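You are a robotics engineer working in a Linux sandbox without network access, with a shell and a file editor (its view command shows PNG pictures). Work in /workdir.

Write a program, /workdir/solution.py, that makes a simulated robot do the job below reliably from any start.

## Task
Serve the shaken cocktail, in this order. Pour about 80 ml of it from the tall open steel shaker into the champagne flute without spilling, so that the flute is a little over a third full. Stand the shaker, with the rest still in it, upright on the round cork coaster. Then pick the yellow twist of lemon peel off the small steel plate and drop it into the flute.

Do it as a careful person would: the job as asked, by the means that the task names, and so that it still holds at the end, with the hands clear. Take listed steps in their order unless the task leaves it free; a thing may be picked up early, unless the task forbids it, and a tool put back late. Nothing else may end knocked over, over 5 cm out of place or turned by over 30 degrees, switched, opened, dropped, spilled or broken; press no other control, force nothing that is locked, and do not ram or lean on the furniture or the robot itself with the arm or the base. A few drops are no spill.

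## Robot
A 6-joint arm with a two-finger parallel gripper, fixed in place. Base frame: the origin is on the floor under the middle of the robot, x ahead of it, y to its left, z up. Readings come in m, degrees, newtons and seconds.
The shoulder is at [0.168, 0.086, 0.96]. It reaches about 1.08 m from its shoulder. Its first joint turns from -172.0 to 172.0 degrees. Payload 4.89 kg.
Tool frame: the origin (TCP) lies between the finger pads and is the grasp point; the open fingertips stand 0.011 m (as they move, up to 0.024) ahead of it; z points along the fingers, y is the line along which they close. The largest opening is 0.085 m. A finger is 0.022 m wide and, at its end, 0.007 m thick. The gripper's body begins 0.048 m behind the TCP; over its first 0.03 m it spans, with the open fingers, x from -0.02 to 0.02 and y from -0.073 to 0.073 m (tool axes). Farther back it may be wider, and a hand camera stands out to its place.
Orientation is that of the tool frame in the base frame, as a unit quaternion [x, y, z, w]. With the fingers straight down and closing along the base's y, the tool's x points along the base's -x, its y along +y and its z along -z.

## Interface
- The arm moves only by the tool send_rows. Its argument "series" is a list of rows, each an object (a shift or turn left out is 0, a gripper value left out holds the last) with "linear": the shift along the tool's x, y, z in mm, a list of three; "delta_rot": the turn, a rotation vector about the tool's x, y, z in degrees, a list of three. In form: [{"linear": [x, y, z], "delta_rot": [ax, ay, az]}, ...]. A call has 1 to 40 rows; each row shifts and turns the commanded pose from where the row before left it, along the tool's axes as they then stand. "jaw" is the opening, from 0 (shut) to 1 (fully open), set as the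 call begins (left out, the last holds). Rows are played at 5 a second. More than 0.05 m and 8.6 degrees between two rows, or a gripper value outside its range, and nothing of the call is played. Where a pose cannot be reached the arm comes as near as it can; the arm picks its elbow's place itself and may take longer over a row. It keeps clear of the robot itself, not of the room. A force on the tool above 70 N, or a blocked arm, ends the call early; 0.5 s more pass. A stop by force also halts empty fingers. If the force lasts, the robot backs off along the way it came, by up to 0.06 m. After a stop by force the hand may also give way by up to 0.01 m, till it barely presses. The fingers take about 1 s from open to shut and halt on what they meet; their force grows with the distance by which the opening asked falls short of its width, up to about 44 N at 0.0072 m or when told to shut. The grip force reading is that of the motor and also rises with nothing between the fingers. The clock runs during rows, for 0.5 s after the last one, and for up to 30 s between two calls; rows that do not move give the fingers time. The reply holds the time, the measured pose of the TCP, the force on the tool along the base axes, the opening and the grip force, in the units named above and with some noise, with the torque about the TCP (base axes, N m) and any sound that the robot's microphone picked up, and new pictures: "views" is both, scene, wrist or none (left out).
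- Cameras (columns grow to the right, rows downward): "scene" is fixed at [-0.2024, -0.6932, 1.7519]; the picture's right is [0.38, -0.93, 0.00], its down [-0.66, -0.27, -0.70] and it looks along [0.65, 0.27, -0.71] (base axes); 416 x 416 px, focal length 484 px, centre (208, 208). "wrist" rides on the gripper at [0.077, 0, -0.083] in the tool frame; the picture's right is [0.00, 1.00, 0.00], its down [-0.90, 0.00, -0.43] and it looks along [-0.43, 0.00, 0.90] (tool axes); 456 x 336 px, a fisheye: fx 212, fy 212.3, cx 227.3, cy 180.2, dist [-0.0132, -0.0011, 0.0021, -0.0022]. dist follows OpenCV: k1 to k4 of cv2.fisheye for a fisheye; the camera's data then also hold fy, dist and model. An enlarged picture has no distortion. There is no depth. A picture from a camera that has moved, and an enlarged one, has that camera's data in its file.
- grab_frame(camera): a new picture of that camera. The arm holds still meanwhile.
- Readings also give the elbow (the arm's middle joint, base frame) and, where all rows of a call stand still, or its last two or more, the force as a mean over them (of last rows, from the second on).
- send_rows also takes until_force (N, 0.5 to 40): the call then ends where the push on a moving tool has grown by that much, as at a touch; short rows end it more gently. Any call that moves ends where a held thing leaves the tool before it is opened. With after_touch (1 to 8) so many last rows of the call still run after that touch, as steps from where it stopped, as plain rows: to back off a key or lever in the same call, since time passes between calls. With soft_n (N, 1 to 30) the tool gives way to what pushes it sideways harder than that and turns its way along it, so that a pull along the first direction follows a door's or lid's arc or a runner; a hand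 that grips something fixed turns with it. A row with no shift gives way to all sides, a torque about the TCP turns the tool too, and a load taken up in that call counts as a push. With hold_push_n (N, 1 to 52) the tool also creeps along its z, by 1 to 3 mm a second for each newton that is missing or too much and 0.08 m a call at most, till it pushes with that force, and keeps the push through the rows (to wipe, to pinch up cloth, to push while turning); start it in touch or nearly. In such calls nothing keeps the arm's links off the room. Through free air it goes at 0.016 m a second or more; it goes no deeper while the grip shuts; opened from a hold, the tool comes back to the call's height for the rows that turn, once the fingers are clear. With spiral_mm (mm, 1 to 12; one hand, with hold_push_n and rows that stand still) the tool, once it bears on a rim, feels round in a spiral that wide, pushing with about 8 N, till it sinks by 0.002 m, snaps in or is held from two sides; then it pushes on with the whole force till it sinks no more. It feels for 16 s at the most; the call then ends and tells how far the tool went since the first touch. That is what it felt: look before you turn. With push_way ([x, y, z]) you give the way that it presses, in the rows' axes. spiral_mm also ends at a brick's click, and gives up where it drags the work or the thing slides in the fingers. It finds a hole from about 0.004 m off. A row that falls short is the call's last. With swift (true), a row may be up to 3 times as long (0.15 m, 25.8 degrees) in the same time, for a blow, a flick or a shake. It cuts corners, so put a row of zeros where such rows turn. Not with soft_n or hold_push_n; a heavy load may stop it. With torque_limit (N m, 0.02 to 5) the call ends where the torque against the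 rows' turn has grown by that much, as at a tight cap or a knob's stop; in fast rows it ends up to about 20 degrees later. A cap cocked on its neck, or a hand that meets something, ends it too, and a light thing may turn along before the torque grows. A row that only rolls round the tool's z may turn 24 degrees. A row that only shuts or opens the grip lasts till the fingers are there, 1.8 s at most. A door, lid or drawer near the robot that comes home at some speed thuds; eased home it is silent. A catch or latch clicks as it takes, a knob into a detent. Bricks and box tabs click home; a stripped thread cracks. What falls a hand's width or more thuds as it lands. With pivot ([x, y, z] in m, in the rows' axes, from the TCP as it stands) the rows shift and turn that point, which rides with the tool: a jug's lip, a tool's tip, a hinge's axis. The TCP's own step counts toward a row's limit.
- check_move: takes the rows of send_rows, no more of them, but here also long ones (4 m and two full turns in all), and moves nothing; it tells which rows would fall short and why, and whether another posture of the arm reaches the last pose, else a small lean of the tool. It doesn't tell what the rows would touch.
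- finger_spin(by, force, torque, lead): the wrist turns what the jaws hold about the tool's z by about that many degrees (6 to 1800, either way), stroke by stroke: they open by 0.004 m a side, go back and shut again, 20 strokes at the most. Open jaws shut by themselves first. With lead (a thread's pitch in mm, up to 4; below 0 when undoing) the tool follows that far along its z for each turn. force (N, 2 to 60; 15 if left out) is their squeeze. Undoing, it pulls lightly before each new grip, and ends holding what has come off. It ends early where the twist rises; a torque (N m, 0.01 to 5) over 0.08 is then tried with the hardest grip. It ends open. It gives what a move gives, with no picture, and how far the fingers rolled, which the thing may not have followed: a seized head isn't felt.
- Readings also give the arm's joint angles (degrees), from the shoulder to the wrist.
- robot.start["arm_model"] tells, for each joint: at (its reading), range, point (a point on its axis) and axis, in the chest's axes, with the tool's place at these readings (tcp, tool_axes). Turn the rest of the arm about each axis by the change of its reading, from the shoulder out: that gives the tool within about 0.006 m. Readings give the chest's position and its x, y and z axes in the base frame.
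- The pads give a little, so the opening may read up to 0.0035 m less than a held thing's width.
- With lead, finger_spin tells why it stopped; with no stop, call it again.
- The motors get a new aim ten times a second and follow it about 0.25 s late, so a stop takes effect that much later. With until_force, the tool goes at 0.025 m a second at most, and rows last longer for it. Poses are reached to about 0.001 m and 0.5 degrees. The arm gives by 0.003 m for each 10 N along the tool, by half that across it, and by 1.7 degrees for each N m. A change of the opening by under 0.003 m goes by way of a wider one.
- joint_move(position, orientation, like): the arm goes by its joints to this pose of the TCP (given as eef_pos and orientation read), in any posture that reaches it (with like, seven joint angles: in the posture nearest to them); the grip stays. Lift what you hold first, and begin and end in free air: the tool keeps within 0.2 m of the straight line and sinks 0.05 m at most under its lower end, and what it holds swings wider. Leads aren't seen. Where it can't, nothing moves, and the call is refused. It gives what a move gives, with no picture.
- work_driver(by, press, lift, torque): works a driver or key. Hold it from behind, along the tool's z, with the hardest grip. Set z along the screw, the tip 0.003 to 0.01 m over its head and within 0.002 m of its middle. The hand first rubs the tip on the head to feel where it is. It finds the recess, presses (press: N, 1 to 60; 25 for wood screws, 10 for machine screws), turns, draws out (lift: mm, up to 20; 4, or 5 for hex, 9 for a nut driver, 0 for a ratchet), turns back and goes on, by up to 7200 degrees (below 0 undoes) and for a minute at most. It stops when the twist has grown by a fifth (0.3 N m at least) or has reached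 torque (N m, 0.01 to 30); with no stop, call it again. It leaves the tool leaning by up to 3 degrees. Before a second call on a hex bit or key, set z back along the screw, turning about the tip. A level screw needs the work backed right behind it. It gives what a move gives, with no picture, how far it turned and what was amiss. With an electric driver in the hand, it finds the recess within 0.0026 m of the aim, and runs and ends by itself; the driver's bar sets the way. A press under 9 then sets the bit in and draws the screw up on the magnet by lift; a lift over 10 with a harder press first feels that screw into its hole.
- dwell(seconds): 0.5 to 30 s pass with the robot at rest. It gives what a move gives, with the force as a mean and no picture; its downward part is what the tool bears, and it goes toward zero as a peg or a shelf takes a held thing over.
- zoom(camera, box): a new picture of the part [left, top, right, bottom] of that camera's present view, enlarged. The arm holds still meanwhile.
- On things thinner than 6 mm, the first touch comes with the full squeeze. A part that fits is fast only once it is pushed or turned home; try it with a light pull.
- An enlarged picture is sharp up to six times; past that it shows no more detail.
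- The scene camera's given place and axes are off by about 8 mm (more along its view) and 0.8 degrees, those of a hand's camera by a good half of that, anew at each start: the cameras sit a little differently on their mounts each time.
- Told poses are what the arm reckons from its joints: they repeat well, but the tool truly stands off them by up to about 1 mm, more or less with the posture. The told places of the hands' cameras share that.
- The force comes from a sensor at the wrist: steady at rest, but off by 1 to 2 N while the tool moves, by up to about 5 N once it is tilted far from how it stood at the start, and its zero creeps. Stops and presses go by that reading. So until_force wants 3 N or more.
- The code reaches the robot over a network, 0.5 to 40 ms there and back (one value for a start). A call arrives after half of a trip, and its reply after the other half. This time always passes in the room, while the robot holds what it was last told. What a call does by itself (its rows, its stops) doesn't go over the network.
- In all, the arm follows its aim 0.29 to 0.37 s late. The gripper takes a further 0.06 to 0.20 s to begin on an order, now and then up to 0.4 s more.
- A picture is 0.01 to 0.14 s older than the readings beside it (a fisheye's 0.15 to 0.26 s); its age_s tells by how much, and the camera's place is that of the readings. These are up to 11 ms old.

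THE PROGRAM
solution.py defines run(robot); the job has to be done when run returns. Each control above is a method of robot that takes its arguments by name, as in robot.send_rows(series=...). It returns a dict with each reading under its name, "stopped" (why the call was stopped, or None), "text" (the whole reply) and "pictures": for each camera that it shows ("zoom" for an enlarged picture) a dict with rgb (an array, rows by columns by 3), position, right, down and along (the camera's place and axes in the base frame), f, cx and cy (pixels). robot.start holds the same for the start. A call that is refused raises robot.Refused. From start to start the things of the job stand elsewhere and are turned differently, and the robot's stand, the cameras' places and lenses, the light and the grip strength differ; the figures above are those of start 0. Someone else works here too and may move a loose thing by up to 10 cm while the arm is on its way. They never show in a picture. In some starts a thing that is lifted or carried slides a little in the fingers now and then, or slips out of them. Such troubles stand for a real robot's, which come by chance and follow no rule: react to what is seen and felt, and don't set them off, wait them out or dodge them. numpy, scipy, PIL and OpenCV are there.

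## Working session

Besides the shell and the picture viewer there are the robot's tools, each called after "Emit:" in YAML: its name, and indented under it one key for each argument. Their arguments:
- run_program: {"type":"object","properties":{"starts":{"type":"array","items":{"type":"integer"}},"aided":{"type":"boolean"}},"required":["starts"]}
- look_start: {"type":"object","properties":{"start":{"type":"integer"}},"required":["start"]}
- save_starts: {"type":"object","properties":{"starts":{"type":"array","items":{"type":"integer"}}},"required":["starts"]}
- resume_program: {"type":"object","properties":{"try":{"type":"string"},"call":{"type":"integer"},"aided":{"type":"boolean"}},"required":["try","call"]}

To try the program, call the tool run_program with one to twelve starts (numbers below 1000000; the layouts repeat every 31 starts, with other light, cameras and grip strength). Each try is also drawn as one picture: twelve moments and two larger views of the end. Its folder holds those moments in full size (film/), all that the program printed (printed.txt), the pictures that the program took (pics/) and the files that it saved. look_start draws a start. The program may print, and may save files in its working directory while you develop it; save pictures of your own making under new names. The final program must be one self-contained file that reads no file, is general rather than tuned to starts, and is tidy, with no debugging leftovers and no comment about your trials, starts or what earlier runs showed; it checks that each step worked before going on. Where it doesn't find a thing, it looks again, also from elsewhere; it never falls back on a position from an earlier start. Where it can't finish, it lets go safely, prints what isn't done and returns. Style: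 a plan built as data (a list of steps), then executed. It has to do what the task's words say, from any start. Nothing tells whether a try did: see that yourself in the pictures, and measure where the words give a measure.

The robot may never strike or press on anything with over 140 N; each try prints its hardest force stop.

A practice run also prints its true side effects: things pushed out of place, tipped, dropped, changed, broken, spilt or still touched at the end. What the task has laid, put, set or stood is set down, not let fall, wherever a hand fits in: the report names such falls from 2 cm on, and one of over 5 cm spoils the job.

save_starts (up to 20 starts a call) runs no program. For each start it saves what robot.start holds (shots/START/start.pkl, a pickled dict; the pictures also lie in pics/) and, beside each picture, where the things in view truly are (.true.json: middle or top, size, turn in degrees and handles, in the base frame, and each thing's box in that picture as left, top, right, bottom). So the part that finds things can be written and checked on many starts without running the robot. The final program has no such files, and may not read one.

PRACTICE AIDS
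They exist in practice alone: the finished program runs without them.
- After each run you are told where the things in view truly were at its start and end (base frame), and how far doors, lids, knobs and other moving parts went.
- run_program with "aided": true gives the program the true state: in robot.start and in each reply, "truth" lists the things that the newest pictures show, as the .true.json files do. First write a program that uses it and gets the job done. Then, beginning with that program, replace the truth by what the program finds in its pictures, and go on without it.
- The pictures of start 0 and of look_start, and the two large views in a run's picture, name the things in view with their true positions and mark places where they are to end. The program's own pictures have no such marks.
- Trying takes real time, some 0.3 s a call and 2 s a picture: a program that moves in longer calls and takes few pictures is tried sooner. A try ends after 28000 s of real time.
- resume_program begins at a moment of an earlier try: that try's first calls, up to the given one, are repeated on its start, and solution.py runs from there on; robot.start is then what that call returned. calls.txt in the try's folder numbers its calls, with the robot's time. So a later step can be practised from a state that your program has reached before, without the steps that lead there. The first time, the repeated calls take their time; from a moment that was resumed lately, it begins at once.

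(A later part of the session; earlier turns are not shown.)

```bash
cd /workdir && ls -la . src dev runs && cat src/10_geometry.py src/20_arm.py
```

```text
.:
total 64
drwxr-xr-x  9 agent agent  4096 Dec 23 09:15 .
drwxr-xr-x 22 root  root   4096 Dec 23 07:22 ..
drwxr-xr-x  2 agent agent  4096 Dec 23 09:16 dev
drwxr-xr-x  2 agent agent  4096 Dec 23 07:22 pics
drwxr-xr-x 18 agent agent  4096 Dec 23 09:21 runs
drwxr-xr-x 33 agent agent  4096 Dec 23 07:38 shots
-rw-r--r--  1 agent agent 21771 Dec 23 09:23 solution.py
drwxr-xr-x  2 agent agent  4096 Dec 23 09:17 src
drwxr-xr-x  3 agent agent  4096 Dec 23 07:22 start0
drwxr-xr-x  2 agent agent  4096 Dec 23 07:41 v

dev:
total 84
drwxr-xr-x 2 agent agent 4096 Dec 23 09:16 .
drwxr-xr-x 9 agent agent 4096 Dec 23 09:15 ..
-rw-r--r-- 1 agent agent 2855 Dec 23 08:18 base.py
-rw-r--r-- 1 agent agent 1345 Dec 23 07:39 e1.py
-rw-r--r-- 1 agent agent 1139 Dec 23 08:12 e2.py
-rw-r--r-- 1 agent agent 1710 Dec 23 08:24 e3.py
-rw-r--r-- 1 agent agent 1813 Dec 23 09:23 e4.py
-rw-r--r-- 1 agent agent  722 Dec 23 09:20 e5.py
-rw-r--r-- 1 agent agent 1167 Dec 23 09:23 fake.py
-rw-r--r-- 1 agent agent 1788 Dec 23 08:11 feas.py
-rw-r--r-- 1 agent agent  691 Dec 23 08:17 feas2.py
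-rw-r--r-- 1 agent agent  343 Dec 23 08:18 feas3.py
-rw-r--r-- 1 agent agent 1722 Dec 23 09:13 feas4.py
-rw-r--r-- 1 agent agent 3272 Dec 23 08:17 kin.py
-rw-r--r-- 1 agent agent 1106 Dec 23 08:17 prof.py
-rw-r--r-- 1 agent agent  518 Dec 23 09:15 rec.py
-rw-r--r-- 1 agent agent  999 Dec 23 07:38 sheet.py
-rw-r--r-- 1 agent agent  856 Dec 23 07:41 show.py
-rw-r--r-- 1 agent agent  306 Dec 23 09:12 t1.py
-rw-r--r-- 1 agent agent  910 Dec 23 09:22 t2.py
-rw-r--r-- 1 agent agent 1843 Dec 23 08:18 world.py

runs:
total 72
drwxr-xr-x 18 agent agent 4096 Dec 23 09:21 .
drwxr-xr-x  9 agent agent 4096 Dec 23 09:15 ..
drwxr-xr-x  3 agent agent 4096 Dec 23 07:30 002_start1
drwxr-xr-x  4 agent agent 4096 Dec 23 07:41 004_start0
drwxr-xr-x  4 agent agent 4096 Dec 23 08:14 005_start0
drwxr-xr-x  4 agent agent 4096 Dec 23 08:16 006_start0
drwxr-xr-x  4 agent agent 4096 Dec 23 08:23 007_start20
drwxr-xr-x  4 agent agent 4096 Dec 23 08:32 008_start20
drwxr-xr-x  4 agent agent 4096 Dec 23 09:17 009_start0
drwxr-xr-x  4 agent agent 4096 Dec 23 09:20 010_start1
drwxr-xr-x  4 agent agent 4096 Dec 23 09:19 010_start10
drwxr-xr-x  4 agent agent 4096 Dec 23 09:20 010_start14
drwxr-xr-x  4 agent agent 4096 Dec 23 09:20 010_start15
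drwxr-xr-x  4 agent agent 4096 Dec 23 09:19 010_start17
drwxr-xr-x  4 agent agent 4096 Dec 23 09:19 010_start2
drwxr-xr-x  4 agent agent 4096 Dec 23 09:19 010_start22
drwxr-xr-x  4 agent agent 4096 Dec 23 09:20 010_start7
drwxr-xr-x  4 agent agent 4096 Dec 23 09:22 011_start0

src:
total 32
drwxr-xr-x 2 agent agent 4096 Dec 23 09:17 .
drwxr-xr-x 9 agent agent 4096 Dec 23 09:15 ..
-rw-r--r-- 1 agent agent 2455 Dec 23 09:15 10_geometry.py
-rw-r--r-- 1 agent agent 7675 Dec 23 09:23 20_arm.py
-rw-r--r-- 1 agent agent 3809 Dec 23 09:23 30_hand.py
-rw-r--r-- 1 agent agent 5501 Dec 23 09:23 40_view.py
"""Serve a shaken cocktail: pour it into the flute, stand the shaker on the coaster, add the twist.

Lengths are in metres and angles in degrees. A pose of the hand is an array
(x, y, z, heading, pitch, roll): the fingers point along the heading, `pitch` below the
horizontal, with the camera on their upper side.
"""
from dataclasses import dataclass, replace

import cv2
import numpy as np
from scipy import ndimage, optimize
from scipy.spatial.transform import Rotation

UP = np.array([0.0, 0.0, 1.0])


class Setback(Exception):
    """A step did not work out; it may be tried again."""


# ---------------------------------------------------------------- geometry

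def dot(a, b):
    return (a * b).sum(-1)


def unit(v):
    return v / np.linalg.norm(v, axis=-1, keepdims=True)


def level_way(heading):
    """The horizontal unit vector of a heading."""
    a = np.radians(heading)
    return np.stack([np.cos(a), np.sin(a), np.zeros_like(a)], -1)


def wrap(angle):
    return (angle + 180.0) % 360.0 - 180.0


LEVEL_HAND = np.array([[0.0, 0.0, 1.0], [0.0, -1.0, 0.0], [1.0, 0.0, 0.0]])


def axes_of(pose):
    """The tool's axes (as columns) for one pose or an array of them."""
    pose = np.asarray(pose, float)
    turn = Rotation.from_euler("ZXY", pose.reshape(-1, 6)[:, [3, 5, 4]], degrees=True)
    return (turn.as_matrix() @ LEVEL_HAND).reshape(pose.shape[:-1] + (3, 3))


def pose_of(position, axes):
    heading, roll, pitch = Rotation.from_matrix(axes @ LEVEL_HAND).as_euler("ZXY", degrees=True)
    return np.array([*position, heading, pitch, roll])


def pose_placing(point, target, heading, pitch, roll=0.0):
    """The pose that brings a point given in the tool's frame to a target in the room."""
    heading, pitch, roll = np.broadcast_arrays(heading, pitch, roll)
    pose = np.stack([0 * heading] * 3 + [heading, pitch, roll], -1).astype(float)
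    pose[..., :3] = target - np.einsum("...ij,...j->...i", axes_of(pose), point)
    return pose


def shifted(pose, shift):
    moved = np.array(pose, float)
    moved[..., :3] += shift
    return moved


def between(corners, count):
    """Poses along the straight legs between corner poses, `count` to a leg."""
    corners = np.asarray(corners, float)
    t = np.arange(count)[:, None] / count
    legs = corners[..., :-1, None, :] + t * np.diff(corners, axis=-2)[..., None, :]
    return np.concatenate([legs.reshape(corners.shape[:-2] + (-1, 6)), corners[..., -1:, :]], -2)


# ---------------------------------------------------------------- the arm's shape

UPPER_ARM, FOREARM, SIDE_OFFSET, WRIST_OFFSET, HAND_LENGTH = 0.425, 0.392, 0.134, 0.1, 0.242
JOINT_RANGE = np.array([[-165, 165], [-90, 107], [18, 158], [-60, 267], [18, 146], [-170, 170]])
HAND_BALLS = np.array(
    [[0.080, 0, -0.097, 0.024], [0.055, 0, -0.115, 0.015]]
    + [[0, side * y, z, radius] for side in (-1, 1) for y, z, radius in
       [(0.052, -0.065, 0.023), (0.055, -0.040, 0.019), (0.052, -0.018, 0.015), (0.047, 0.002, 0.013)]]
    + [[0, 0, 0.008, 0.015]])
NO_LOAD = np.zeros((0, 4))
NEAR_BASE = 0.30
MAST, MAST_RADIUS = np.array([-0.145, -0.172]), 0.052            # the robot's camera mast, from its base
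MAST_HEAD, MAST_HEAD_RADIUS = np.array([-0.116, -0.205, 0.66]), 0.13


def wrist_offset(swing, pointing):
    """The arm's outward and leftward directions, and the direction of the link across its wrist."""
    out, left = level_way(swing), level_way(swing + 90)
    return out, left, unit(dot(pointing, out)[..., None] * UP - pointing[..., 2:] * out)


def stance_of(base, pose):
    """Poses as (swing of the arm, reach and height of the forearm's end, heading off the arm, pitch, roll)."""
    pointing = axes_of(pose)[..., 2]
    wrist = pose[..., :3] - HAND_LENGTH * pointing - base
    span = np.maximum(np.hypot(wrist[..., 0], wrist[..., 1]), SIDE_OFFSET)
    swing = np.degrees(np.arctan2(wrist[..., 1], wrist[..., 0]) - np.arcsin(SIDE_OFFSET / span))
    out, _, offset = wrist_offset(swing, pointing)
    knuckle = wrist - WRIST_OFFSET * offset
    return np.stack([swing, dot(knuckle, out), knuckle[..., 2], (pose[..., 3] - swing) % 360,
                     pose[..., 4], pose[..., 5]], -1)


def pose_from(base, stance):
    pose = stance.copy()
    pose[..., 3] += stance[..., 0]
    pointing = axes_of(pose)[..., 2]
    out, left, offset = wrist_offset(stance[..., 0], pointing)
    pose[..., :3] = (base + stance[..., 1:2] * out + stance[..., 2:3] * UP + SIDE_OFFSET * left
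                     + WRIST_OFFSET * offset + HAND_LENGTH * pointing)
    return pose


def posture(base, pose):
    """Joint angles for poses, elbow up, and balls (centres, radii) that cover the arm's links."""
    axes = axes_of(pose)
    x, z = axes[..., 0], axes[..., 2]
    swing, far, high = np.moveaxis(stance_of(base, pose)[..., :3], -1, 0)
    out, left, offset = wrist_offset(swing, z)
    wrist = pose[..., :3] - HAND_LENGTH * z - base
    lean = np.arctan2(offset[..., 2], dot(offset, out))
    bend = np.arccos(np.clip((far ** 2 + high ** 2 - UPPER_ARM ** 2 - FOREARM ** 2) / (2 * UPPER_ARM * FOREARM), -1, 1))
    lift = np.arctan2(far, high) - np.arctan2(FOREARM * np.sin(bend), UPPER_ARM + FOREARM * np.cos(bend))
    joints = np.degrees(np.stack([
        np.radians(swing), lift, bend, lean + lift + bend, np.arccos(np.clip(dot(z, left), -1, 1)),
        np.arctan2(dot(x, np.cross(offset, z)), -dot(x, offset))], -1))
    elbow = UPPER_ARM * (np.sin(lift)[..., None] * out + np.cos(lift)[..., None] * UP)
    knuckle = far[..., None] * out + high[..., None] * UP
    links = [(0.4 * elbow + 0.138 * left, elbow + 0.138 * left, 0.056, 6),
             (elbow + 0.145 * left, elbow + 0.015 * left, 0.062, 3),
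             (elbow + 0.007 * left, knuckle + 0.007 * left, 0.044, 10),
             (knuckle - 0.015 * left, knuckle + 0.127 * left, 0.045, 4),
             (wrist - 0.115 * offset, wrist, 0.045, 4),
             (wrist - 0.02 * z, wrist + 0.15 * z, 0.043, 6)]
    centres = np.stack([a + t * (b - a) for a, b, _, n in links for t in np.linspace(0, 1, n)], -2)
    return joints, base + centres, np.concatenate([[radius] * n for _, _, radius, n in links])


@dataclass
class Room:
    """What the arm has to keep clear of: a level surface and upright cylinders (x, y, radius, top)."""
    base: np.ndarray
    surface: float
    cylinders: list

    def margins(self, poses, load=NO_LOAD):
        """For each pose: the gap to the room, and the slack to the robot's own limits and body."""
        poses = np.asarray(poses, float)
        joints, centres, radii = posture(self.base, poses)
        balls = np.vstack([HAND_BALLS, load])
        hand = poses[..., None, :3] + balls[:, :3] @ np.swapaxes(axes_of(poses), -1, -2)
        own = np.linalg.norm(hand[..., :, None, :] - centres[..., None, 2:19:2, :], axis=-1)
        own = (own - balls[:, 3, None] - radii[2:19:2]).min((-1, -2)) - 0.02
        centres, radii = np.concatenate([centres, hand], -2), np.concatenate([radii, balls[:, 3]])
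        local = centres - self.base
        mast = np.minimum(np.linalg.norm(local[..., :2] - MAST, axis=-1) - MAST_RADIUS,
                          np.linalg.norm(local - MAST_HEAD, axis=-1) - MAST_HEAD_RADIUS)
        travel_left = np.minimum(joints - JOINT_RANGE[:, 0], JOINT_RANGE[:, 1] - joints).min(-1)
        slack = np.minimum.reduce([own, (mast - radii).min(-1), 0.002 * travel_left])
        slack[..., 1:][np.abs(np.diff(joints, axis=-2)).max(-1) > 90] = -1.0
        x, y, z = np.moveaxis(centres, -1, 0)
        gap = np.where(np.hypot(local[..., 0], local[..., 1]) > NEAR_BASE, z - self.surface, 1.0)
        for cx, cy, radius, top in self.cylinders:
            gap = np.minimum(gap, np.hypot(np.maximum(np.hypot(x - cx, y - cy) - radius, 0), np.maximum(z - top, 0)))
        return (gap - radii).min(-1), slack

    def clearance(self, paths, load=NO_LOAD):
        """The smallest gap along each path of poses; -1 where the arm cannot follow it."""
        gap, slack = self.margins(paths, load)
        return np.where(slack > 0, gap, -1.0).min(-1)

    def route(self, start, goal, load, random):
        """The poses of a short way with room to spare from start to goal, or None."""
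        count = 100
        end_gaps, end_slacks = self.margins([[start], [goal]], load)
        best, lowest = None, np.inf
        for spread in (0.0, 0.5, 1.0, 1.0, 1.5, 1.5):
            corners = np.tile(np.array([start, start, start, goal, goal], float), (count, 1, 1))
            ceiling = max(start[2], goal[2]) + random.uniform(-0.05, 0.2, count)
            for i in (1, 3):
                corners[:, i, 2] = np.maximum(corners[:, i, 2], ceiling * (random.random(count) < 0.7))
                corners[:, i, :3] += spread * random.normal(0, 0.02, (count, 3))
            stances = stance_of(self.base, corners)
            stances[:, 2] = (stances[:, 1] + stances[:, 3]) / 2
            stances[:, 2, :4] += spread * random.normal(0, [8, 0.07, 0.06, 20], (count, 4))
            if not len(load):
                stances[:, 2, 4] += (90 - stances[:, 2, 4]) * random.uniform(0, 1.5 * min(spread, 1), count)
            stances[:, 1:4, 1] = np.minimum(stances[:, 1:4, 1], np.sqrt(np.maximum(0.8 ** 2 - stances[:, 1:4, 2] ** 2, 0)))
            poses = pose_from(self.base, between(stances, 14))
            gaps, slacks = self.margins(poses, load)
            steps = np.linalg.norm(np.diff(poses, axis=1, prepend=poses[:, :1]) * [1, 1, 1, 0.003, 0.003, 0.003], axis=-1)
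            gone = np.cumsum(steps, axis=1)
            eased = 0.1 * np.maximum(np.stack([gone, gone[:, -1:] - gone], -1) - 0.05, 0) - 0.003
            fine = ((gaps >= np.minimum((end_gaps[:, 0] + eased).min(-1), 0.015))
                    & (slacks >= np.minimum((end_slacks[:, 0] + eased).min(-1), 0.0))).all(1)
            cost = np.where(fine, (steps * (1 + 60 * np.exp(-gaps / 0.015))).sum(1), np.inf)
            if cost.min() < lowest:
                best, lowest, gap = poses[cost.argmin()], cost.min(), gaps[cost.argmin()].min()
            if best is not None and gap > min(0.04, end_gaps.min() - 0.005):
                break
        return best
```

```bash
cd /workdir && cat src/30_hand.py src/40_view.py dev/rec.py dev/e4.py dev/show.py dev/fake.py
```

```text
# ---------------------------------------------------------------- moving the hand

FULL_OPENING = 0.085
ROWS_PER_CALL = 40


class Hand:
    """Sends moves to the robot and keeps the commanded pose and the latest readings."""

    def __init__(self, robot):
        self.robot = robot
        self.reading = robot.start
        self.aim = self.measured()
        self.random = np.random.default_rng(0)

    def measured(self):
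        return pose_of(self.reading["eef_pos"], Rotation.from_quat(self.reading["orientation"]).as_matrix())

    def rows_through(self, poses):
        poses = np.vstack([self.aim, poses])
        axes = axes_of(poses)
        shifts = np.einsum("nji,nj->ni", axes[:-1], np.diff(poses[:, :3], axis=0)) * 1000
        turns = Rotation.from_matrix(np.swapaxes(axes[:-1], 1, 2) @ axes[1:]).as_rotvec(degrees=True)
        return [{"linear": s.tolist(), "delta_rot": t.tolist()} for s, t in zip(shifts, turns)]

    def play(self, poses, **options):
        """Goes through the poses, one to a row; gives the reason if the robot stopped early."""
        for first in range(0, len(poses), ROWS_PER_CALL):
            part = poses[first:first + ROWS_PER_CALL]
            self.reading = self.robot.send_rows(series=self.rows_through(part), **options)
            self.aim = np.array(part[-1])
            if self.reading["stopped"]:
                self.aim = self.measured()
                return self.reading["stopped"]
        return None

    def move(self, *corners, speed=0.2, turn_rate=35.0, settle=1):
        """Goes smoothly along straight legs through the corner poses."""
        corners = np.vstack([self.aim, *corners])
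        corners[:, 3] = np.unwrap(corners[:, 3], period=360)
        legs = np.diff(corners, axis=0)
        seconds = np.maximum(np.linalg.norm(legs[:, :3], axis=1) / speed, np.linalg.norm(legs[:, 3:], axis=1) / turn_rate)
        clock = np.concatenate([[0], np.cumsum(seconds + 1e-6)])
        count = int(np.ceil(5 * clock[-1])) + 3
        pace = np.minimum(np.minimum(np.arange(1, count + 1), np.arange(count, 0, -1)), 4)
        times = np.cumsum(pace) / pace.sum() * clock[-1]
        poses = np.column_stack([np.interp(times, clock, column) for column in corners.T])
        stopped = self.play(np.vstack([poses] + [poses[-1]] * settle))
        if stopped:
            raise Setback(stopped)
        if np.linalg.norm(self.measured()[:3] - self.aim[:3]) > 0.01:
            self.aim = self.measured()
            raise Setback("the arm fell short of its pose")

    def can_follow(self, poses):
        """Asks the robot whether it reaches all of a way."""
        kept = np.unique(np.linspace(0, len(poses) - 1, ROWS_PER_CALL).round().astype(int))
        return "fall short" not in self.robot.check_move(series=self.rows_through(poses[kept]))["text"]

    def find_way(self, room, goal, load=NO_LOAD, then=()):
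        """A free way to the goal from which the arm can also go on through the poses `then`, or None."""
        for _ in range(2):
            way = room.route(self.aim, goal, load, self.random)
            if way is None or self.can_follow(np.vstack([way[1:], *then])):
                return way
        return None

    def travel(self, room, goals, load=NO_LOAD, onward=lambda goal: (), **pace):
        """Goes to the first of the goals that has a free way, and gives its number."""
        for number, goal in enumerate(goals[:8]):
            way = self.find_way(room, goal, load, onward(goal))
            if way is not None:
                self.move(way[1:], **pace)
                return number
        raise Setback("no free way for the arm")

    def set_opening(self, width, rows=6):
        self.play([self.aim] * rows, jaw=float(np.clip(width / FULL_OPENING, 0, 1)))
        return self.reading["opening"]


# ---------------------------------------------------------------- pictures

@dataclass
class View:
    """A picture with its camera: place, axes (right, down, along as columns) and lens."""
    rgb: np.ndarray
    position: np.ndarray
    axes: np.ndarray
    focal: np.ndarray
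    centre: np.ndarray
    fisheye: np.ndarray = None
    tool: np.ndarray = None

    @classmethod
    def of(cls, picture, tool=None):
        axes = Rotation.from_matrix(np.column_stack([picture[k] for k in ("right", "down", "along")])).as_matrix()
        return cls(picture["rgb"], np.array(picture["position"], float), axes,
                   np.array([picture["f"], picture.get("fy", picture["f"])]), np.array([picture["cx"], picture["cy"]]),
                   picture["dist"] if picture.get("model") == "fisheye" else None, tool)

    @property
    def size(self):
        return np.array(self.rgb.shape[1::-1])

    def project(self, points):
        """Pixel (column, row) of points; those behind the camera land far outside the picture."""
        local = (points - self.position) @ self.axes
        flat = local[..., :2] / np.maximum(local[..., 2:], 1e-4)
        if self.fisheye is not None:
            slope = np.linalg.norm(flat, axis=-1, keepdims=True) + 1e-9
            angle = np.arctan(slope)
            flat = flat / slope * angle * np.polyval([*self.fisheye[::-1], 1.0], angle ** 2)
        return flat * self.focal + self.centre

    def inside(self, pixels, margin=2):
        return ((pixels > margin) & (pixels < self.size - 1 - margin)).all(-1)

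    def on_plane(self, pixels, height):
        """Where the rays through pixels of an undistorted picture meet a level plane."""
        flat = (pixels - self.centre) / self.focal
        rays = np.concatenate([flat, np.ones_like(flat[..., :1])], -1) @ self.axes.T
        return self.position + rays * (height - self.position[2]) / np.minimum(rays[..., 2:], -1e-3)

    def corrected(self, error):
        """The view after a shift and a turn (six numbers) in the frame that carries the camera."""
        frame = np.eye(3) if self.tool is None else axes_of(self.tool)
        turn = Rotation.from_rotvec(frame @ error[3:]).as_matrix()
        return replace(self, position=self.position + frame @ error[:3], axes=turn @ self.axes)


def sample(image, pixels):
    """Bilinear values of an image at an array of pixels."""
    flat = pixels.reshape(-1, 2).astype(np.float32)
    padded = np.pad(flat, ((0, -len(flat) % 512), (0, 0))).reshape(-1, 512, 2)
    values = cv2.remap(image, padded, None, cv2.INTER_LINEAR)
    return values.reshape((-1,) + image.shape[2:])[:len(flat)].reshape(pixels.shape[:-1] + image.shape[2:])


class Eyes:
    """Takes pictures and applies what is known about the errors of the cameras' mounts."""

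    def __init__(self, hand):
        self.hand = hand
        self.error = {"scene": np.zeros(6), "wrist": np.zeros(6)}
        start = hand.robot.start["pictures"]
        self.scene = View.of(start["scene"])
        wrist, axes = View.of(start["wrist"]), axes_of(hand.aim)
        self.wrist = replace(wrist, position=(wrist.position - hand.aim[:3]) @ axes, axes=axes.T @ wrist.axes)

    def wrist_at(self, pose):
        """The hand camera as it would stand at a pose."""
        axes = axes_of(pose)
        return replace(self.wrist, position=pose[:3] + axes @ self.wrist.position, axes=axes @ self.wrist.axes,
                       tool=pose).corrected(self.error["wrist"])

    def view_from(self, camera, reply):
        picture = next(iter(reply["pictures"].values()))
        return View.of(picture, self.hand.measured() if camera == "wrist" else None).corrected(self.error[camera])

    def frame(self, camera):
        return self.view_from(camera, self.hand.robot.grab_frame(camera=camera))

    def enlarge(self, camera, pixel, half):
        """An enlarged square part of the camera's picture, round a pixel."""
        size = (self.scene if camera == "scene" else self.wrist).size
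        half = min(half, size.min() / 2)
        column, row = np.clip(pixel, half, size - half)
        box = [float(edge) for edge in (column - half, row - half, column + half, row + half)]
        return self.view_from(camera, self.hand.robot.zoom(camera=camera, box=box))

    def close_up(self, camera, point, radius):
        """An enlarged picture of the ball of this radius round a point."""
        whole = self.scene.corrected(self.error["scene"]) if camera == "scene" else self.wrist_at(self.hand.measured())
        half = whole.focal[0] * np.arctan2(radius, np.linalg.norm(point - whole.position))
        return self.enlarge(camera, whole.project(point), max(half, whole.size[0] / 12))

    def go_and_face(self, room, point, heading, slope, distance):
        """Moves to the free pose nearest to the one that sees a point from this heading, slope and distance."""
        grid = np.stack(np.meshgrid(np.arange(-180, 180, 10), np.arange(-24, 25, 8), [0.85, 1.0, 1.15, 1.3, 1.5]), -1)
        turn, tip, scale = grid.reshape(-1, 3).T
        sight = self.wrist.axes @ unit(np.array([0.0, -0.24, 1.0]))
        pitch = slope + tip + np.degrees(np.arctan2(sight[0], sight[2]))
        poses = pose_placing(self.wrist.position + np.outer(distance * scale, sight), point, heading + turn, pitch)
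        free = room.clearance(poses[:, None]) > 0.03
        cost = (turn / 40) ** 2 + (tip / 10) ** 2 + (np.log(scale) / 0.2) ** 2
        self.hand.travel(room, poses[free][np.argsort(cost[free])][::3])


# ---- development recorder
import pickle, time
LOG=[]; TRUTH={}
_vf=Eyes.view_from
def _rec(self,camera,reply):
    v=_vf(self,camera,reply)
    for t in reply.get('truth') or []: TRUTH[t['name']]=t
    LOG.append(dict(cam=camera,pic=next(iter(reply['pictures'].values())),tool=v.tool,err=self.error[camera].copy(),truth=reply.get('truth'),tag=TAG[0],clock=self.hand.reading['clock']))
    return v
Eyes.view_from=_rec
TAG=['']
def dump(robot): pickle.dump(dict(start=dict(robot.start),log=LOG),open('log.pkl','wb'))
def run(robot):
  try:
    t0=time.time()
    hand=Hand(robot); eyes=Eyes(hand); base=np.array([0.06,0,0.96])
    TAG[0]='scene'
    for t in robot.start['truth']: TRUTH[t['name']]=t
    for px in [(104,104),(312,104),(104,312),(312,312)]: eyes.enlarge('scene',np.array(px),112)
    T={n.split()[-1]:np.array(t['centre']) for n,t in TRUTH.items()}
    tw=TRUTH['lemon twist']; Rz=Rotation.from_euler('z',tw['yaw'],degrees=True).as_matrix()[:2,:2]
    f=lambda x,y: np.array(tw['centre'][:2])+Rz@(np.array([x,y])-[0.568,-0.659])
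    ctr=np.append(np.median([T['shaker'][:2],T['coaster'][:2],T['twist'][:2],f(.174,-.428),f(.381,-.495)],0),0.97)
    rho=np.degrees(np.arctan2(*(ctr-base)[1::-1])); high=Room(base,0.92+0.25,[])
    TAG[0]='survey'
    for dh,slope,side in [(-100,62,-0.05),(180,85,0),(100,62,0.05),(35,62,-0.02),(35,80,0.15)]:
        pt=ctr+side*level_way(rho+90)+0.03*level_way(rho)
        eyes.go_and_face(high,pt,rho+dh,slope,0.5); p=hand.aim; print(round(p[4]),round(wrap(p[3]-rho)),hand.reading['clock'],round(time.time()-t0),end='|')
        eyes.enlarge('wrist',np.array([227,128]),125)
    cyl=[(*f(.174,-.428),.046,1.152),(*f(.381,-.495),.026,1.0),(*f(-.06,-.428),.046,1.01),(*f(-.162,-.598),.154,1.05),(*f(.79,-.44),.07,1.04),(*f(.95,-.42),.06,1.3),(*T['shaker'][:2],.047,1.096),(*T['flute'][:2],.027,1.063)]
    room=Room(base,0.92,cyl)
    for name,dh,slope,d,r in [('flute',60,55,0.33,0.11),('flute',-60,60,0.33,0.11),('twist',-60,90,0.25,0.07)]:
        TAG[0]=name; rho=np.degrees(np.arctan2(*(T[name]-base)[1::-1]))
        eyes.go_and_face(room,T[name],rho+dh,slope,d); p=hand.aim; print(round(p[4]),round(wrap(p[3]-rho)),hand.reading['clock'],round(time.time()-t0),end='|')
        eyes.close_up('wrist',T[name],r)
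  except Setback as e: print('SETBACK',e)
  finally: dump(robot)
import pickle,sys,numpy as np,cv2
def sheet(ims,path,cols=3,size=None):
    h=max(i.shape[0] for i in ims); w=max(i.shape[1] for i in ims)
    ims=[np.pad(i,((0,h-i.shape[0]),(0,w-i.shape[1]),(0,0))) for i in ims]
    while len(ims)%cols: ims.append(ims[0]*0)
    im=np.vstack([np.hstack(ims[i:i+cols]) for i in range(0,len(ims),cols)])
    if size: im=cv2.resize(im,None,fx=size,fy=size,interpolation=cv2.INTER_AREA)
    cv2.imwrite(path,im[:,:,::-1])
if __name__=='__main__':
    L=pickle.load(open(sys.argv[1]+'/log.pkl','rb'))
    idx=eval(sys.argv[2]) if len(sys.argv)>2 else range(len(L))
    ims=[]
    for i in idx:
        im=L[i]['pic']['rgb'].copy(); cv2.putText(im,f"{i} {L[i]['tag']}",(4,16),0,0.5,(0,255,0),1); ims.append(im)
    sheet(ims,'v/s.png',int(sys.argv[3]) if len(sys.argv)>3 else 3,float(sys.argv[4]) if len(sys.argv)>4 else None)
"""kinematic dry run of solution.py without the simulator"""
import sys,pickle,json,numpy as np,os
ns={'__name__':'__main__'}; exec(open('/workdir/solution.py').read(),ns); Rot=ns['Rotation']
class Fake:
    def __init__(s,n):
        s.start=pickle.load(open(f'/workdir/shots/{n}/start.pkl','rb')); T=[]
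        for cam in ['scene','wrist']: T+=json.load(open(f'/workdir/shots/{n}/pics/000_{cam}.true.json'))['things']
        s.start['truth']=T; s.p=np.array(s.start['eef_pos']); s.R=Rot.from_quat(s.start['orientation']).as_matrix(); s.t=0
    def rep(s): return dict(s.start,eef_pos=s.p.tolist(),orientation=Rot.from_matrix(s.R).as_quat().tolist(),clock=round(s.t,1))
    def send_rows(s,series,**k):
        for r in series:
            assert np.linalg.norm(r['linear'])<50 and np.linalg.norm(r['delta_rot'])<8.6,r
            s.p=s.p+s.R@np.array(r['linear'])/1000; s.R=s.R@Rot.from_rotvec(r['delta_rot'],degrees=True).as_matrix(); s.t+=0.2
        return s.rep()
    def zoom(s,**k): return s.rep()
    grab_frame=zoom
    def check_move(s,**k): return {'text':'ok'}
os.chdir('/tmp')
for n in eval(sys.argv[1]): print('\nstart',n,end=' '); ns['run'](Fake(n))
```

Emit:
run_program:
  starts: [1,2,7,10,14,15,17,22]
  aided: true

```text
start 1: the program ran to its end; ended at 39 s after 29 calls; force stops 0; side effects: none; picture: runs/012_start1/film.png
truly, at the start (base frame, m): cocktail shaker middle [0.151, -0.561, 1.008], turned -169.0 degrees; champagne flute middle [0.295, -0.56, 0.991], turned -4.0 degrees; coaster middle [0.553, -0.408, 0.923], turned 81.0 degrees; lemon twist middle [0.568, -0.609, 0.927], turned 0.0 degrees
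truly, at the end (base frame, m): cocktail shaker middle [0.151, -0.561, 1.008], turned -169.0 degrees; champagne flute middle [0.295, -0.56, 0.991], turned -4.0 degrees; coaster middle [0.553, -0.408, 0.923], turned 81.0 degrees; lemon twist middle [0.568, -0.609, 0.927], turned 0.0 degrees; garnish plate middle [0.57, -0.61, 0.926], turned 0.0 degrees; ice tongs middle [0.73, -0.588, 0.935], turned 88.0 degrees; ice cube middle [0.766, -0.424, 1.007], turned -151.0 degrees; ice cube middle [0.795, -0.442, 0.983], turned -75.0 degrees; ice cube middle [0.764, -0.379, 1.007], turned 154.0 degrees; jigger middle [0.381, -0.445, 0.958], turned 0.0 degrees; ice cube middle [0.81, -0.4, 1.007], turned 30.0 degrees; ice cube middle [0.81, -0.4, 0.984], turned 0.0 degrees; ice cube middle [0.827, -0.44, 0.969], turned -65.0 degrees; ice pail middle [0.81, -0.4, 0.97], turned 0.0 degrees; ice cube middle [0.807, -0.352, 1.007], turned 92.0 degrees; ice cube middle [0.85, -0.42, 0.984], turned -61.0 degrees
50 -90 3.5 19|81 -180 7.9 32|50 80 12.8 41|50 15 18.6 52|68 35 22.0 58|43 100 26.3 66|48 -60 36.1 83|78 -60 39.2 90|

start 2: the program ran to its end; ended at 36 s after 28 calls; force stops 0; side effects: none; picture: runs/012_start2/film.png
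truly, at the start (base frame, m): cocktail shaker middle [0.241, -0.465, 1.008], turned 96.0 degrees; champagne flute middle [0.265, -0.59, 0.991], turned -131.0 degrees; coaster middle [0.428, -0.464, 0.923], turned -6.0 degrees; lemon twist middle [0.518, -0.659, 0.927], turned 0.0 degrees; jigger middle [0.331, -0.495, 0.958], turned 0.0 degrees
truly, at the end (base frame, m): cocktail shaker middle [0.241, -0.465, 1.008], turned 96.0 degrees; champagne flute middle [0.265, -0.59, 0.991], turned -131.0 degrees; coaster middle [0.428, -0.464, 0.923], turned -6.0 degrees; lemon twist middle [0.518, -0.659, 0.927], turned 0.0 degrees; garnish plate middle [0.52, -0.66, 0.926], turned 0.0 degrees; ice tongs middle [0.68, -0.638, 0.935], turned 88.0 degrees; ice cube middle [0.716, -0.474, 1.007], turned -151.0 degrees; jigger middle [0.331, -0.495, 0.958], turned 0.0 degrees; ice pail middle [0.76, -0.45, 0.97], turned 0.0 degrees; mixing glass middle [0.872, -0.54, 0.988], turned 0.0 degrees; bar spoon middle [0.86, -0.805, 0.924], turned 2.0 degrees
50 -90 3.3 12|81 -180 7.6 20|50 90 12.0 27|58 5 16.9 35|68 35 20.4 41|43 100 24.7 48|48 -60 33.6 59|78 -60 36.5 65|

start 7: the program ran to its end; ended at 29 s after 38 calls; force stops 0; side effects: none; picture: runs/012_start7/film.png
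truly, at the start (base frame, m): cocktail shaker middle [0.557, -0.334, 1.008], turned 10.0 degrees; champagne flute middle [0.44, -0.267, 0.991], turned 5.0 degrees; coaster middle [0.612, -0.049, 0.923], turned 122.0 degrees; lemon twist middle [0.761, -0.1, 0.927], turned 45.0 degrees; jigger middle [0.513, -0.116, 0.958], turned 45.0 degrees; Ivystill gin bottle middle [0.319, -0.215, 1.036], turned 51.0 degrees
truly, at the end (base frame, m): cocktail shaker middle [0.557, -0.334, 1.008], turned 10.0 degrees; champagne flute middle [0.44, -0.267, 0.991], turned 5.0 degrees; coaster middle [0.612, -0.049, 0.923], turned 122.0 degrees; lemon twist middle [0.761, -0.1, 0.927], turned 45.0 degrees; shaker cap middle [0.154, -0.38, 0.988], turned 45.0 degrees; Ivystill gin bottle middle [0.319, -0.215, 1.036], turned 51.0 degrees; strainer lid middle [0.154, -0.38, 0.958], turned 45.0 degrees; sugar syrup bottle middle [0.257, -0.552, 0.985], turned -30.0 degrees; ice cube middle [0.153, -0.565, 0.99], turned 43.0 degrees; gallery tray middle [0.202, -0.573, 0.963], turned 45.0 degrees; ice cup middle [0.133, -0.574, 0.964], turned 45.0 degrees; ice cube middle [0.147, -0.589, 0.965], turned 44.0 degrees; ice cube middle [0.121, -0.594, 0.989], turned 48.0 degrees; lemon juice bottle middle [0.216, -0.644, 0.985], turned 40.0 degrees; jigger middle [0.513, -0.116, 0.958], turned 45.0 degrees; gin stopper middle [0.311, -0.728, 0.932], turned 45.0 degrees
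50 -90 4.5 23|81 -180 9.0 34|50 90 13.4 42|50 45 16.5 49|68 35 19.8 56|43 60 24.7 65|SETBACK no free way for the arm

start 10: the program ran to its end; ended at 40 s after 31 calls; force stops 0; side effects: none; picture: runs/012_start10/film.png
truly, at the start (base frame, m): cocktail shaker middle [0.242, -0.55, 1.008], turned -95.0 degrees; champagne flute middle [0.289, -0.659, 0.991], turned -29.0 degrees; coaster middle [0.582, -0.444, 0.923], turned 145.0 degrees; lemon twist middle [0.568, -0.659, 0.927], turned 0.0 degrees; Ivystill gin bottle middle [0.174, -0.428, 1.036], turned 6.0 degrees; shaker cap middle [-0.06, -0.428, 0.988], turned 0.0 degrees; strainer lid middle [-0.06, -0.428, 0.958], turned 0.0 degrees; sugar syrup bottle middle [-0.109, -0.622, 0.985], turned -75.0 degrees; jigger middle [0.381, -0.495, 0.958], turned 0.0 degrees
truly, at the end (base frame, m): cocktail shaker middle [0.242, -0.55, 1.008], turned -95.0 degrees; champagne flute middle [0.289, -0.659, 0.991], turned -29.0 degrees; coaster middle [0.582, -0.444, 0.923], turned 145.0 degrees; lemon twist middle [0.568, -0.659, 0.927], turned 0.0 degrees; garnish plate middle [0.57, -0.66, 0.926], turned 0.0 degrees; ice tongs middle [0.73, -0.638, 0.935], turned 88.0 degrees; jigger middle [0.381, -0.495, 0.958], turned 0.0 degrees; ice pail middle [0.81, -0.45, 0.97], turned 0.0 degrees; ice cube middle [0.85, -0.47, 0.984], turned -61.0 degrees; mixing glass middle [0.922, -0.54, 0.988], turned 0.0 degrees; bar spoon middle [0.91, -0.805, 0.924], turned 2.0 degrees
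50 -80 4.3 14|89 -180 9.3 22|50 80 14.2 29|50 5 19.8 39|68 35 22.7 45|43 90 27.4 51|48 -60 37.5 65|78 -60 40.4 70|

start 14: the program ran to its end; ended at 38 s after 28 calls; force stops 0; side effects: none; picture: runs/012_start14/film.png
truly, at the start (base frame, m): cocktail shaker middle [0.381, -0.682, 1.008], turned 104.0 degrees; champagne flute middle [0.233, -0.702, 0.991], turned 109.0 degrees; coaster middle [0.491, -0.511, 0.923], turned 132.0 degrees; lemon twist middle [0.518, -0.709, 0.927], turned 0.0 degrees
truly, at the end (base frame, m): cocktail shaker middle [0.381, -0.682, 1.008], turned 104.0 degrees; champagne flute middle [0.233, -0.702, 0.991], turned 109.0 degrees; coaster middle [0.491, -0.511, 0.923], turned 132.0 degrees; lemon twist middle [0.518, -0.709, 0.927], turned 0.0 degrees; garnish plate middle [0.52, -0.71, 0.926], turned 0.0 degrees; ice tongs middle [0.68, -0.688, 0.935], turned 88.0 degrees; ice cube middle [0.716, -0.524, 1.007], turned -151.0 degrees; ice cube middle [0.722, -0.523, 0.983], turned -117.0 degrees; ice cube middle [0.745, -0.542, 0.983], turned -75.0 degrees; ice cube middle [0.713, -0.495, 0.983], turned -179.0 degrees; ice cube middle [0.714, -0.479, 1.007], turned 154.0 degrees; jigger middle [0.331, -0.545, 0.958], turned 0.0 degrees; ice cube middle [0.76, -0.5, 1.007], turned 30.0 degrees; ice cube middle [0.723, -0.479, 0.96], turned 150.0 degrees; ice cube middle [0.777, -0.54, 0.969], turned -65.0 degrees; ice cube middle [0.76, -0.5, 0.984], turned 0.0 degrees
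50 -80 3.8 13|89 -180 8.8 21|50 70 14.1 28|50 5 18.0 35|68 35 20.9 39|43 90 25.4 46|48 -60 34.1 57|78 -60 37.9 63|

start 15: the program ran to its end; ended at 42 s after 30 calls; force stops 0; side effects: none; picture: runs/012_start15/film.png
truly, at the start (base frame, m): cocktail shaker middle [0.199, -0.525, 1.008], turned 0.0 degrees; champagne flute middle [0.23, -0.659, 0.991], turned -158.0 degrees; coaster middle [0.488, -0.563, 0.923], turned 20.0 degrees; lemon twist middle [0.468, -0.709, 0.927], turned 0.0 degrees; Ivystill gin bottle middle [0.074, -0.478, 1.036], turned 6.0 degrees; shaker cap middle [-0.16, -0.478, 0.988], turned 0.0 degrees; strainer lid middle [-0.16, -0.478, 0.958], turned 0.0 degrees; jigger middle [0.281, -0.545, 0.958], turned 0.0 degrees; sugar syrup bottle middle [-0.209, -0.672, 0.985], turned -75.0 degrees
truly, at the end (base frame, m): cocktail shaker middle [0.199, -0.525, 1.008], turned 0.0 degrees; champagne flute middle [0.23, -0.659, 0.991], turned -158.0 degrees; coaster middle [0.488, -0.563, 0.923], turned 20.0 degrees; lemon twist middle [0.468, -0.709, 0.927], turned 0.0 degrees; garnish plate middle [0.47, -0.71, 0.926], turned 0.0 degrees; ice tongs middle [0.63, -0.688, 0.935], turned 88.0 degrees; ice cube middle [0.666, -0.524, 1.007], turned -151.0 degrees; ice cube middle [0.672, -0.523, 0.983], turned -117.0 degrees; ice cube middle [0.663, -0.495, 0.983], turned -179.0 degrees; ice cube middle [0.664, -0.479, 1.007], turned 154.0 degrees; ice cube middle [0.695, -0.539, 0.959], turned -94.0 degrees; ice cube middle [0.69, -0.534, 0.936], turned -120.0 degrees; jigger middle [0.281, -0.545, 0.958], turned 0.0 degrees; ice pail middle [0.71, -0.5, 0.97], turned 0.0 degrees; mixing glass middle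 [0.822, -0.59, 0.988], turned 0.0 degrees; bar spoon middle [0.81, -0.855, 0.924], turned 2.0 degrees
50 -80 4.0 22|89 -180 8.8 32|58 90 13.5 41|50 5 19.1 52|76 35 25.7 65|35 90 30.2 74|48 -60 39.3 88|78 -60 42.2 95|

start 17: the program ran to its end; ended at 7 s after 20 calls; force stops 0; side effects: none; picture: runs/012_start17/film.png
truly, at the start (base frame, m): cocktail shaker middle [0.226, -0.552, 1.008], turned 105.0 degrees; champagne flute middle [0.362, -0.561, 0.991], turned -59.0 degrees; coaster middle [0.441, -0.427, 0.923], turned 20.0 degrees; lemon twist middle [0.518, -0.609, 0.927], turned 0.0 degrees; foil cork cage middle [-0.409, -0.474, 1.205], turned 0.0 degrees; sugar syrup bottle middle [-0.159, -0.572, 0.985], turned -75.0 degrees; ice cube middle [-0.242, -0.508, 0.99], turned -2.0 degrees; lemon juice bottle middle [-0.252, -0.608, 0.985], turned -5.0 degrees; ice cube middle [-0.284, -0.505, 0.989], turned 3.0 degrees; shaker cap middle [-0.11, -0.378, 0.988], turned 0.0 degrees; ice cube middle [-0.263, -0.521, 0.965], turned -1.0 degrees; ice cube middle [-0.246, -0.49, 0.966], turned 0.0 degrees; gallery tray middle [-0.212, -0.548, 0.963], turned 0.0 degrees; ice cup middle [-0.262, -0.5, 0.964], turned 0.0 degrees; ice cube middle [-0.278, -0.488, 0.966], turned 0.0 degrees
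truly, at the end (base frame, m): cocktail shaker middle [0.226, -0.552, 1.008], turned 105.0 degrees; champagne flute middle [0.362, -0.561, 0.991], turned -59.0 degrees; coaster middle [0.441, -0.427, 0.923], turned 20.0 degrees; lemon twist middle [0.518, -0.609, 0.927], turned 0.0 degrees; foil cork cage middle [-0.409, -0.474, 1.205], turned 0.0 degrees; sugar syrup bottle middle [-0.159, -0.572, 0.985], turned -75.0 degrees; ice cube middle [-0.242, -0.508, 0.99], turned -2.0 degrees; lemon juice bottle middle [-0.252, -0.608, 0.985], turned -5.0 degrees; ice cube middle [-0.284, -0.505, 0.989], turned 3.0 degrees; shaker cap middle [-0.11, -0.378, 0.988], turned 0.0 degrees; ice cube middle [-0.263, -0.521, 0.965], turned -1.0 degrees; ice cube middle [-0.246, -0.49, 0.966], turned 0.0 degrees; gallery tray middle [-0.212, -0.548, 0.963], turned 0.0 degrees; ice cup middle [-0.262, -0.5, 0.964], turned 0.0 degrees; ice cube middle [-0.278, -0.488, 0.966], turned 0.0 degrees
SETBACK no free way for the arm

start 22: the program ran to its end; ended at 38 s after 33 calls; force stops 0; side effects: none; picture: runs/012_start22/film.png
truly, at the start (base frame, m): cocktail shaker middle [0.186, -0.679, 1.008], turned -144.0 degrees; champagne flute middle [0.395, -0.665, 0.991], turned 165.0 degrees; coaster middle [0.448, -0.432, 0.923], turned 63.0 degrees; lemon twist middle [0.518, -0.659, 0.927], turned 0.0 degrees; Ivystill gin bottle middle [0.124, -0.428, 1.036], turned 6.0 degrees; jigger middle [0.331, -0.495, 0.958], turned 0.0 degrees; shaker cap middle [-0.11, -0.428, 0.988], turned 0.0 degrees; strainer lid middle [-0.11, -0.428, 0.958], turned 0.0 degrees
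truly, at the end (base frame, m): cocktail shaker middle [0.186, -0.679, 1.008], turned -144.0 degrees; champagne flute middle [0.395, -0.665, 0.991], turned 165.0 degrees; coaster middle [0.448, -0.432, 0.923], turned 63.0 degrees; lemon twist middle [0.518, -0.659, 0.927], turned 0.0 degrees; garnish plate middle [0.52, -0.66, 0.926], turned 0.0 degrees; ice tongs middle [0.68, -0.638, 0.935], turned 88.0 degrees; ice cube middle [0.716, -0.474, 1.007], turned -151.0 degrees; jigger middle [0.331, -0.495, 0.958], turned 0.0 degrees; ice pail middle [0.76, -0.45, 0.97], turned 0.0 degrees; mixing glass middle [0.872, -0.54, 0.988], turned 0.0 degrees; bar spoon middle [0.86, -0.805, 0.924], turned 2.0 degrees
50 -90 3.7 19|81 140 9.6 31|50 90 13.2 39|58 65 17.4 52|68 35 20.7 57|43 60 24.4 65|48 -60 35.5 81|78 -60 38.2 87|
```

```bash
cd /workdir && cut -c1-400 runs/012_start17/calls.txt | head -30; echo; cut -c1-300 runs/012_start7/calls.txt | tail -18; ls runs/012_start17 runs/012_start17/pics; python3 - <<'E'
import pickle
s=pickle.load(open('shots/17/start.pkl','rb'))
print(s['text'][:1500])
E
```

```text
1 0.0 s zoom
2 0.0 s zoom
3 0.1 s zoom
4 0.1 s zoom
5 0.5 s check_move
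6 0.9 s check_move
7 1.2 s check_move
8 1.6 s check_move
9 2.1 s check_move
10 2.8 s check_move
11 3.4 s check_move
12 3.8 s check_move
13 4.2 s check_move
14 4.4 s check_move
15 4.8 s check_move
16 5.2 s check_move
17 5.8 s check_move
18 6.2 s check_move
19 6.5 s check_move
20 7.1 s check_move

21 24.7 s send_rows
22 24.7 s zoom
23 25.0 s check_move
24 25.2 s check_move
25 25.5 s check_move
26 25.7 s check_move
27 26.0 s check_move
28 26.2 s check_move
29 26.4 s check_move
30 26.6 s check_move
31 27.2 s check_move
32 27.8 s check_move
33 28.0 s check_move
34 28.2 s check_move
35 28.4 s check_move
36 28.7 s check_move
37 28.9 s check_move
38 29.1 s check_move
runs/012_start17:
calls.txt
film
film.png
log.pkl
pics
printed.txt
solution.py

runs/012_start17/pics:
000_scene.json
000_scene.png
000_wrist.json
000_wrist.png
001_zoom.json
001_zoom.png
002_zoom.json
002_zoom.png
003_zoom.json
003_zoom.png
004_zoom.json
004_zoom.png
clock: 0.0
eef_pos: [-0.0866, -0.6194, 1.3462]
orientation: [0.0, 1.0, 0.0, 0.0]
wrist_force: [0.0, 0.0, 0.0]
torque: [0.0, 0.0, 0.0]
opening: 0.0853
grip_force: 0.0
joint angles: [-115.5, 38.2, 0.0, 3.1, 41.4, 90.0, -115.5]
elbow: [-0.0469, -0.2398, 1.2941]
chest position: [0.0, 0.0001, 0.9598]
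chest axes: [[1.0, 0.0, 0.0], [0.0, 1.0, 0.0], [0.0, 0.0, 1.0]]
```

```bash
cd /workdir && python3 dev/show.py runs/012_start2 "range(12)" 4 0.9
```

```text
Traceback (most recent call last):
  File "/workdir/dev/show.py", line 14, in <module>
    im=L[i]['pic']['rgb'].copy(); cv2.putText(im,f"{i} {L[i]['tag']}",(4,16),0,0.5,(0,255,0),1); ims.append(im)
       ~^^^
KeyError: 0
```

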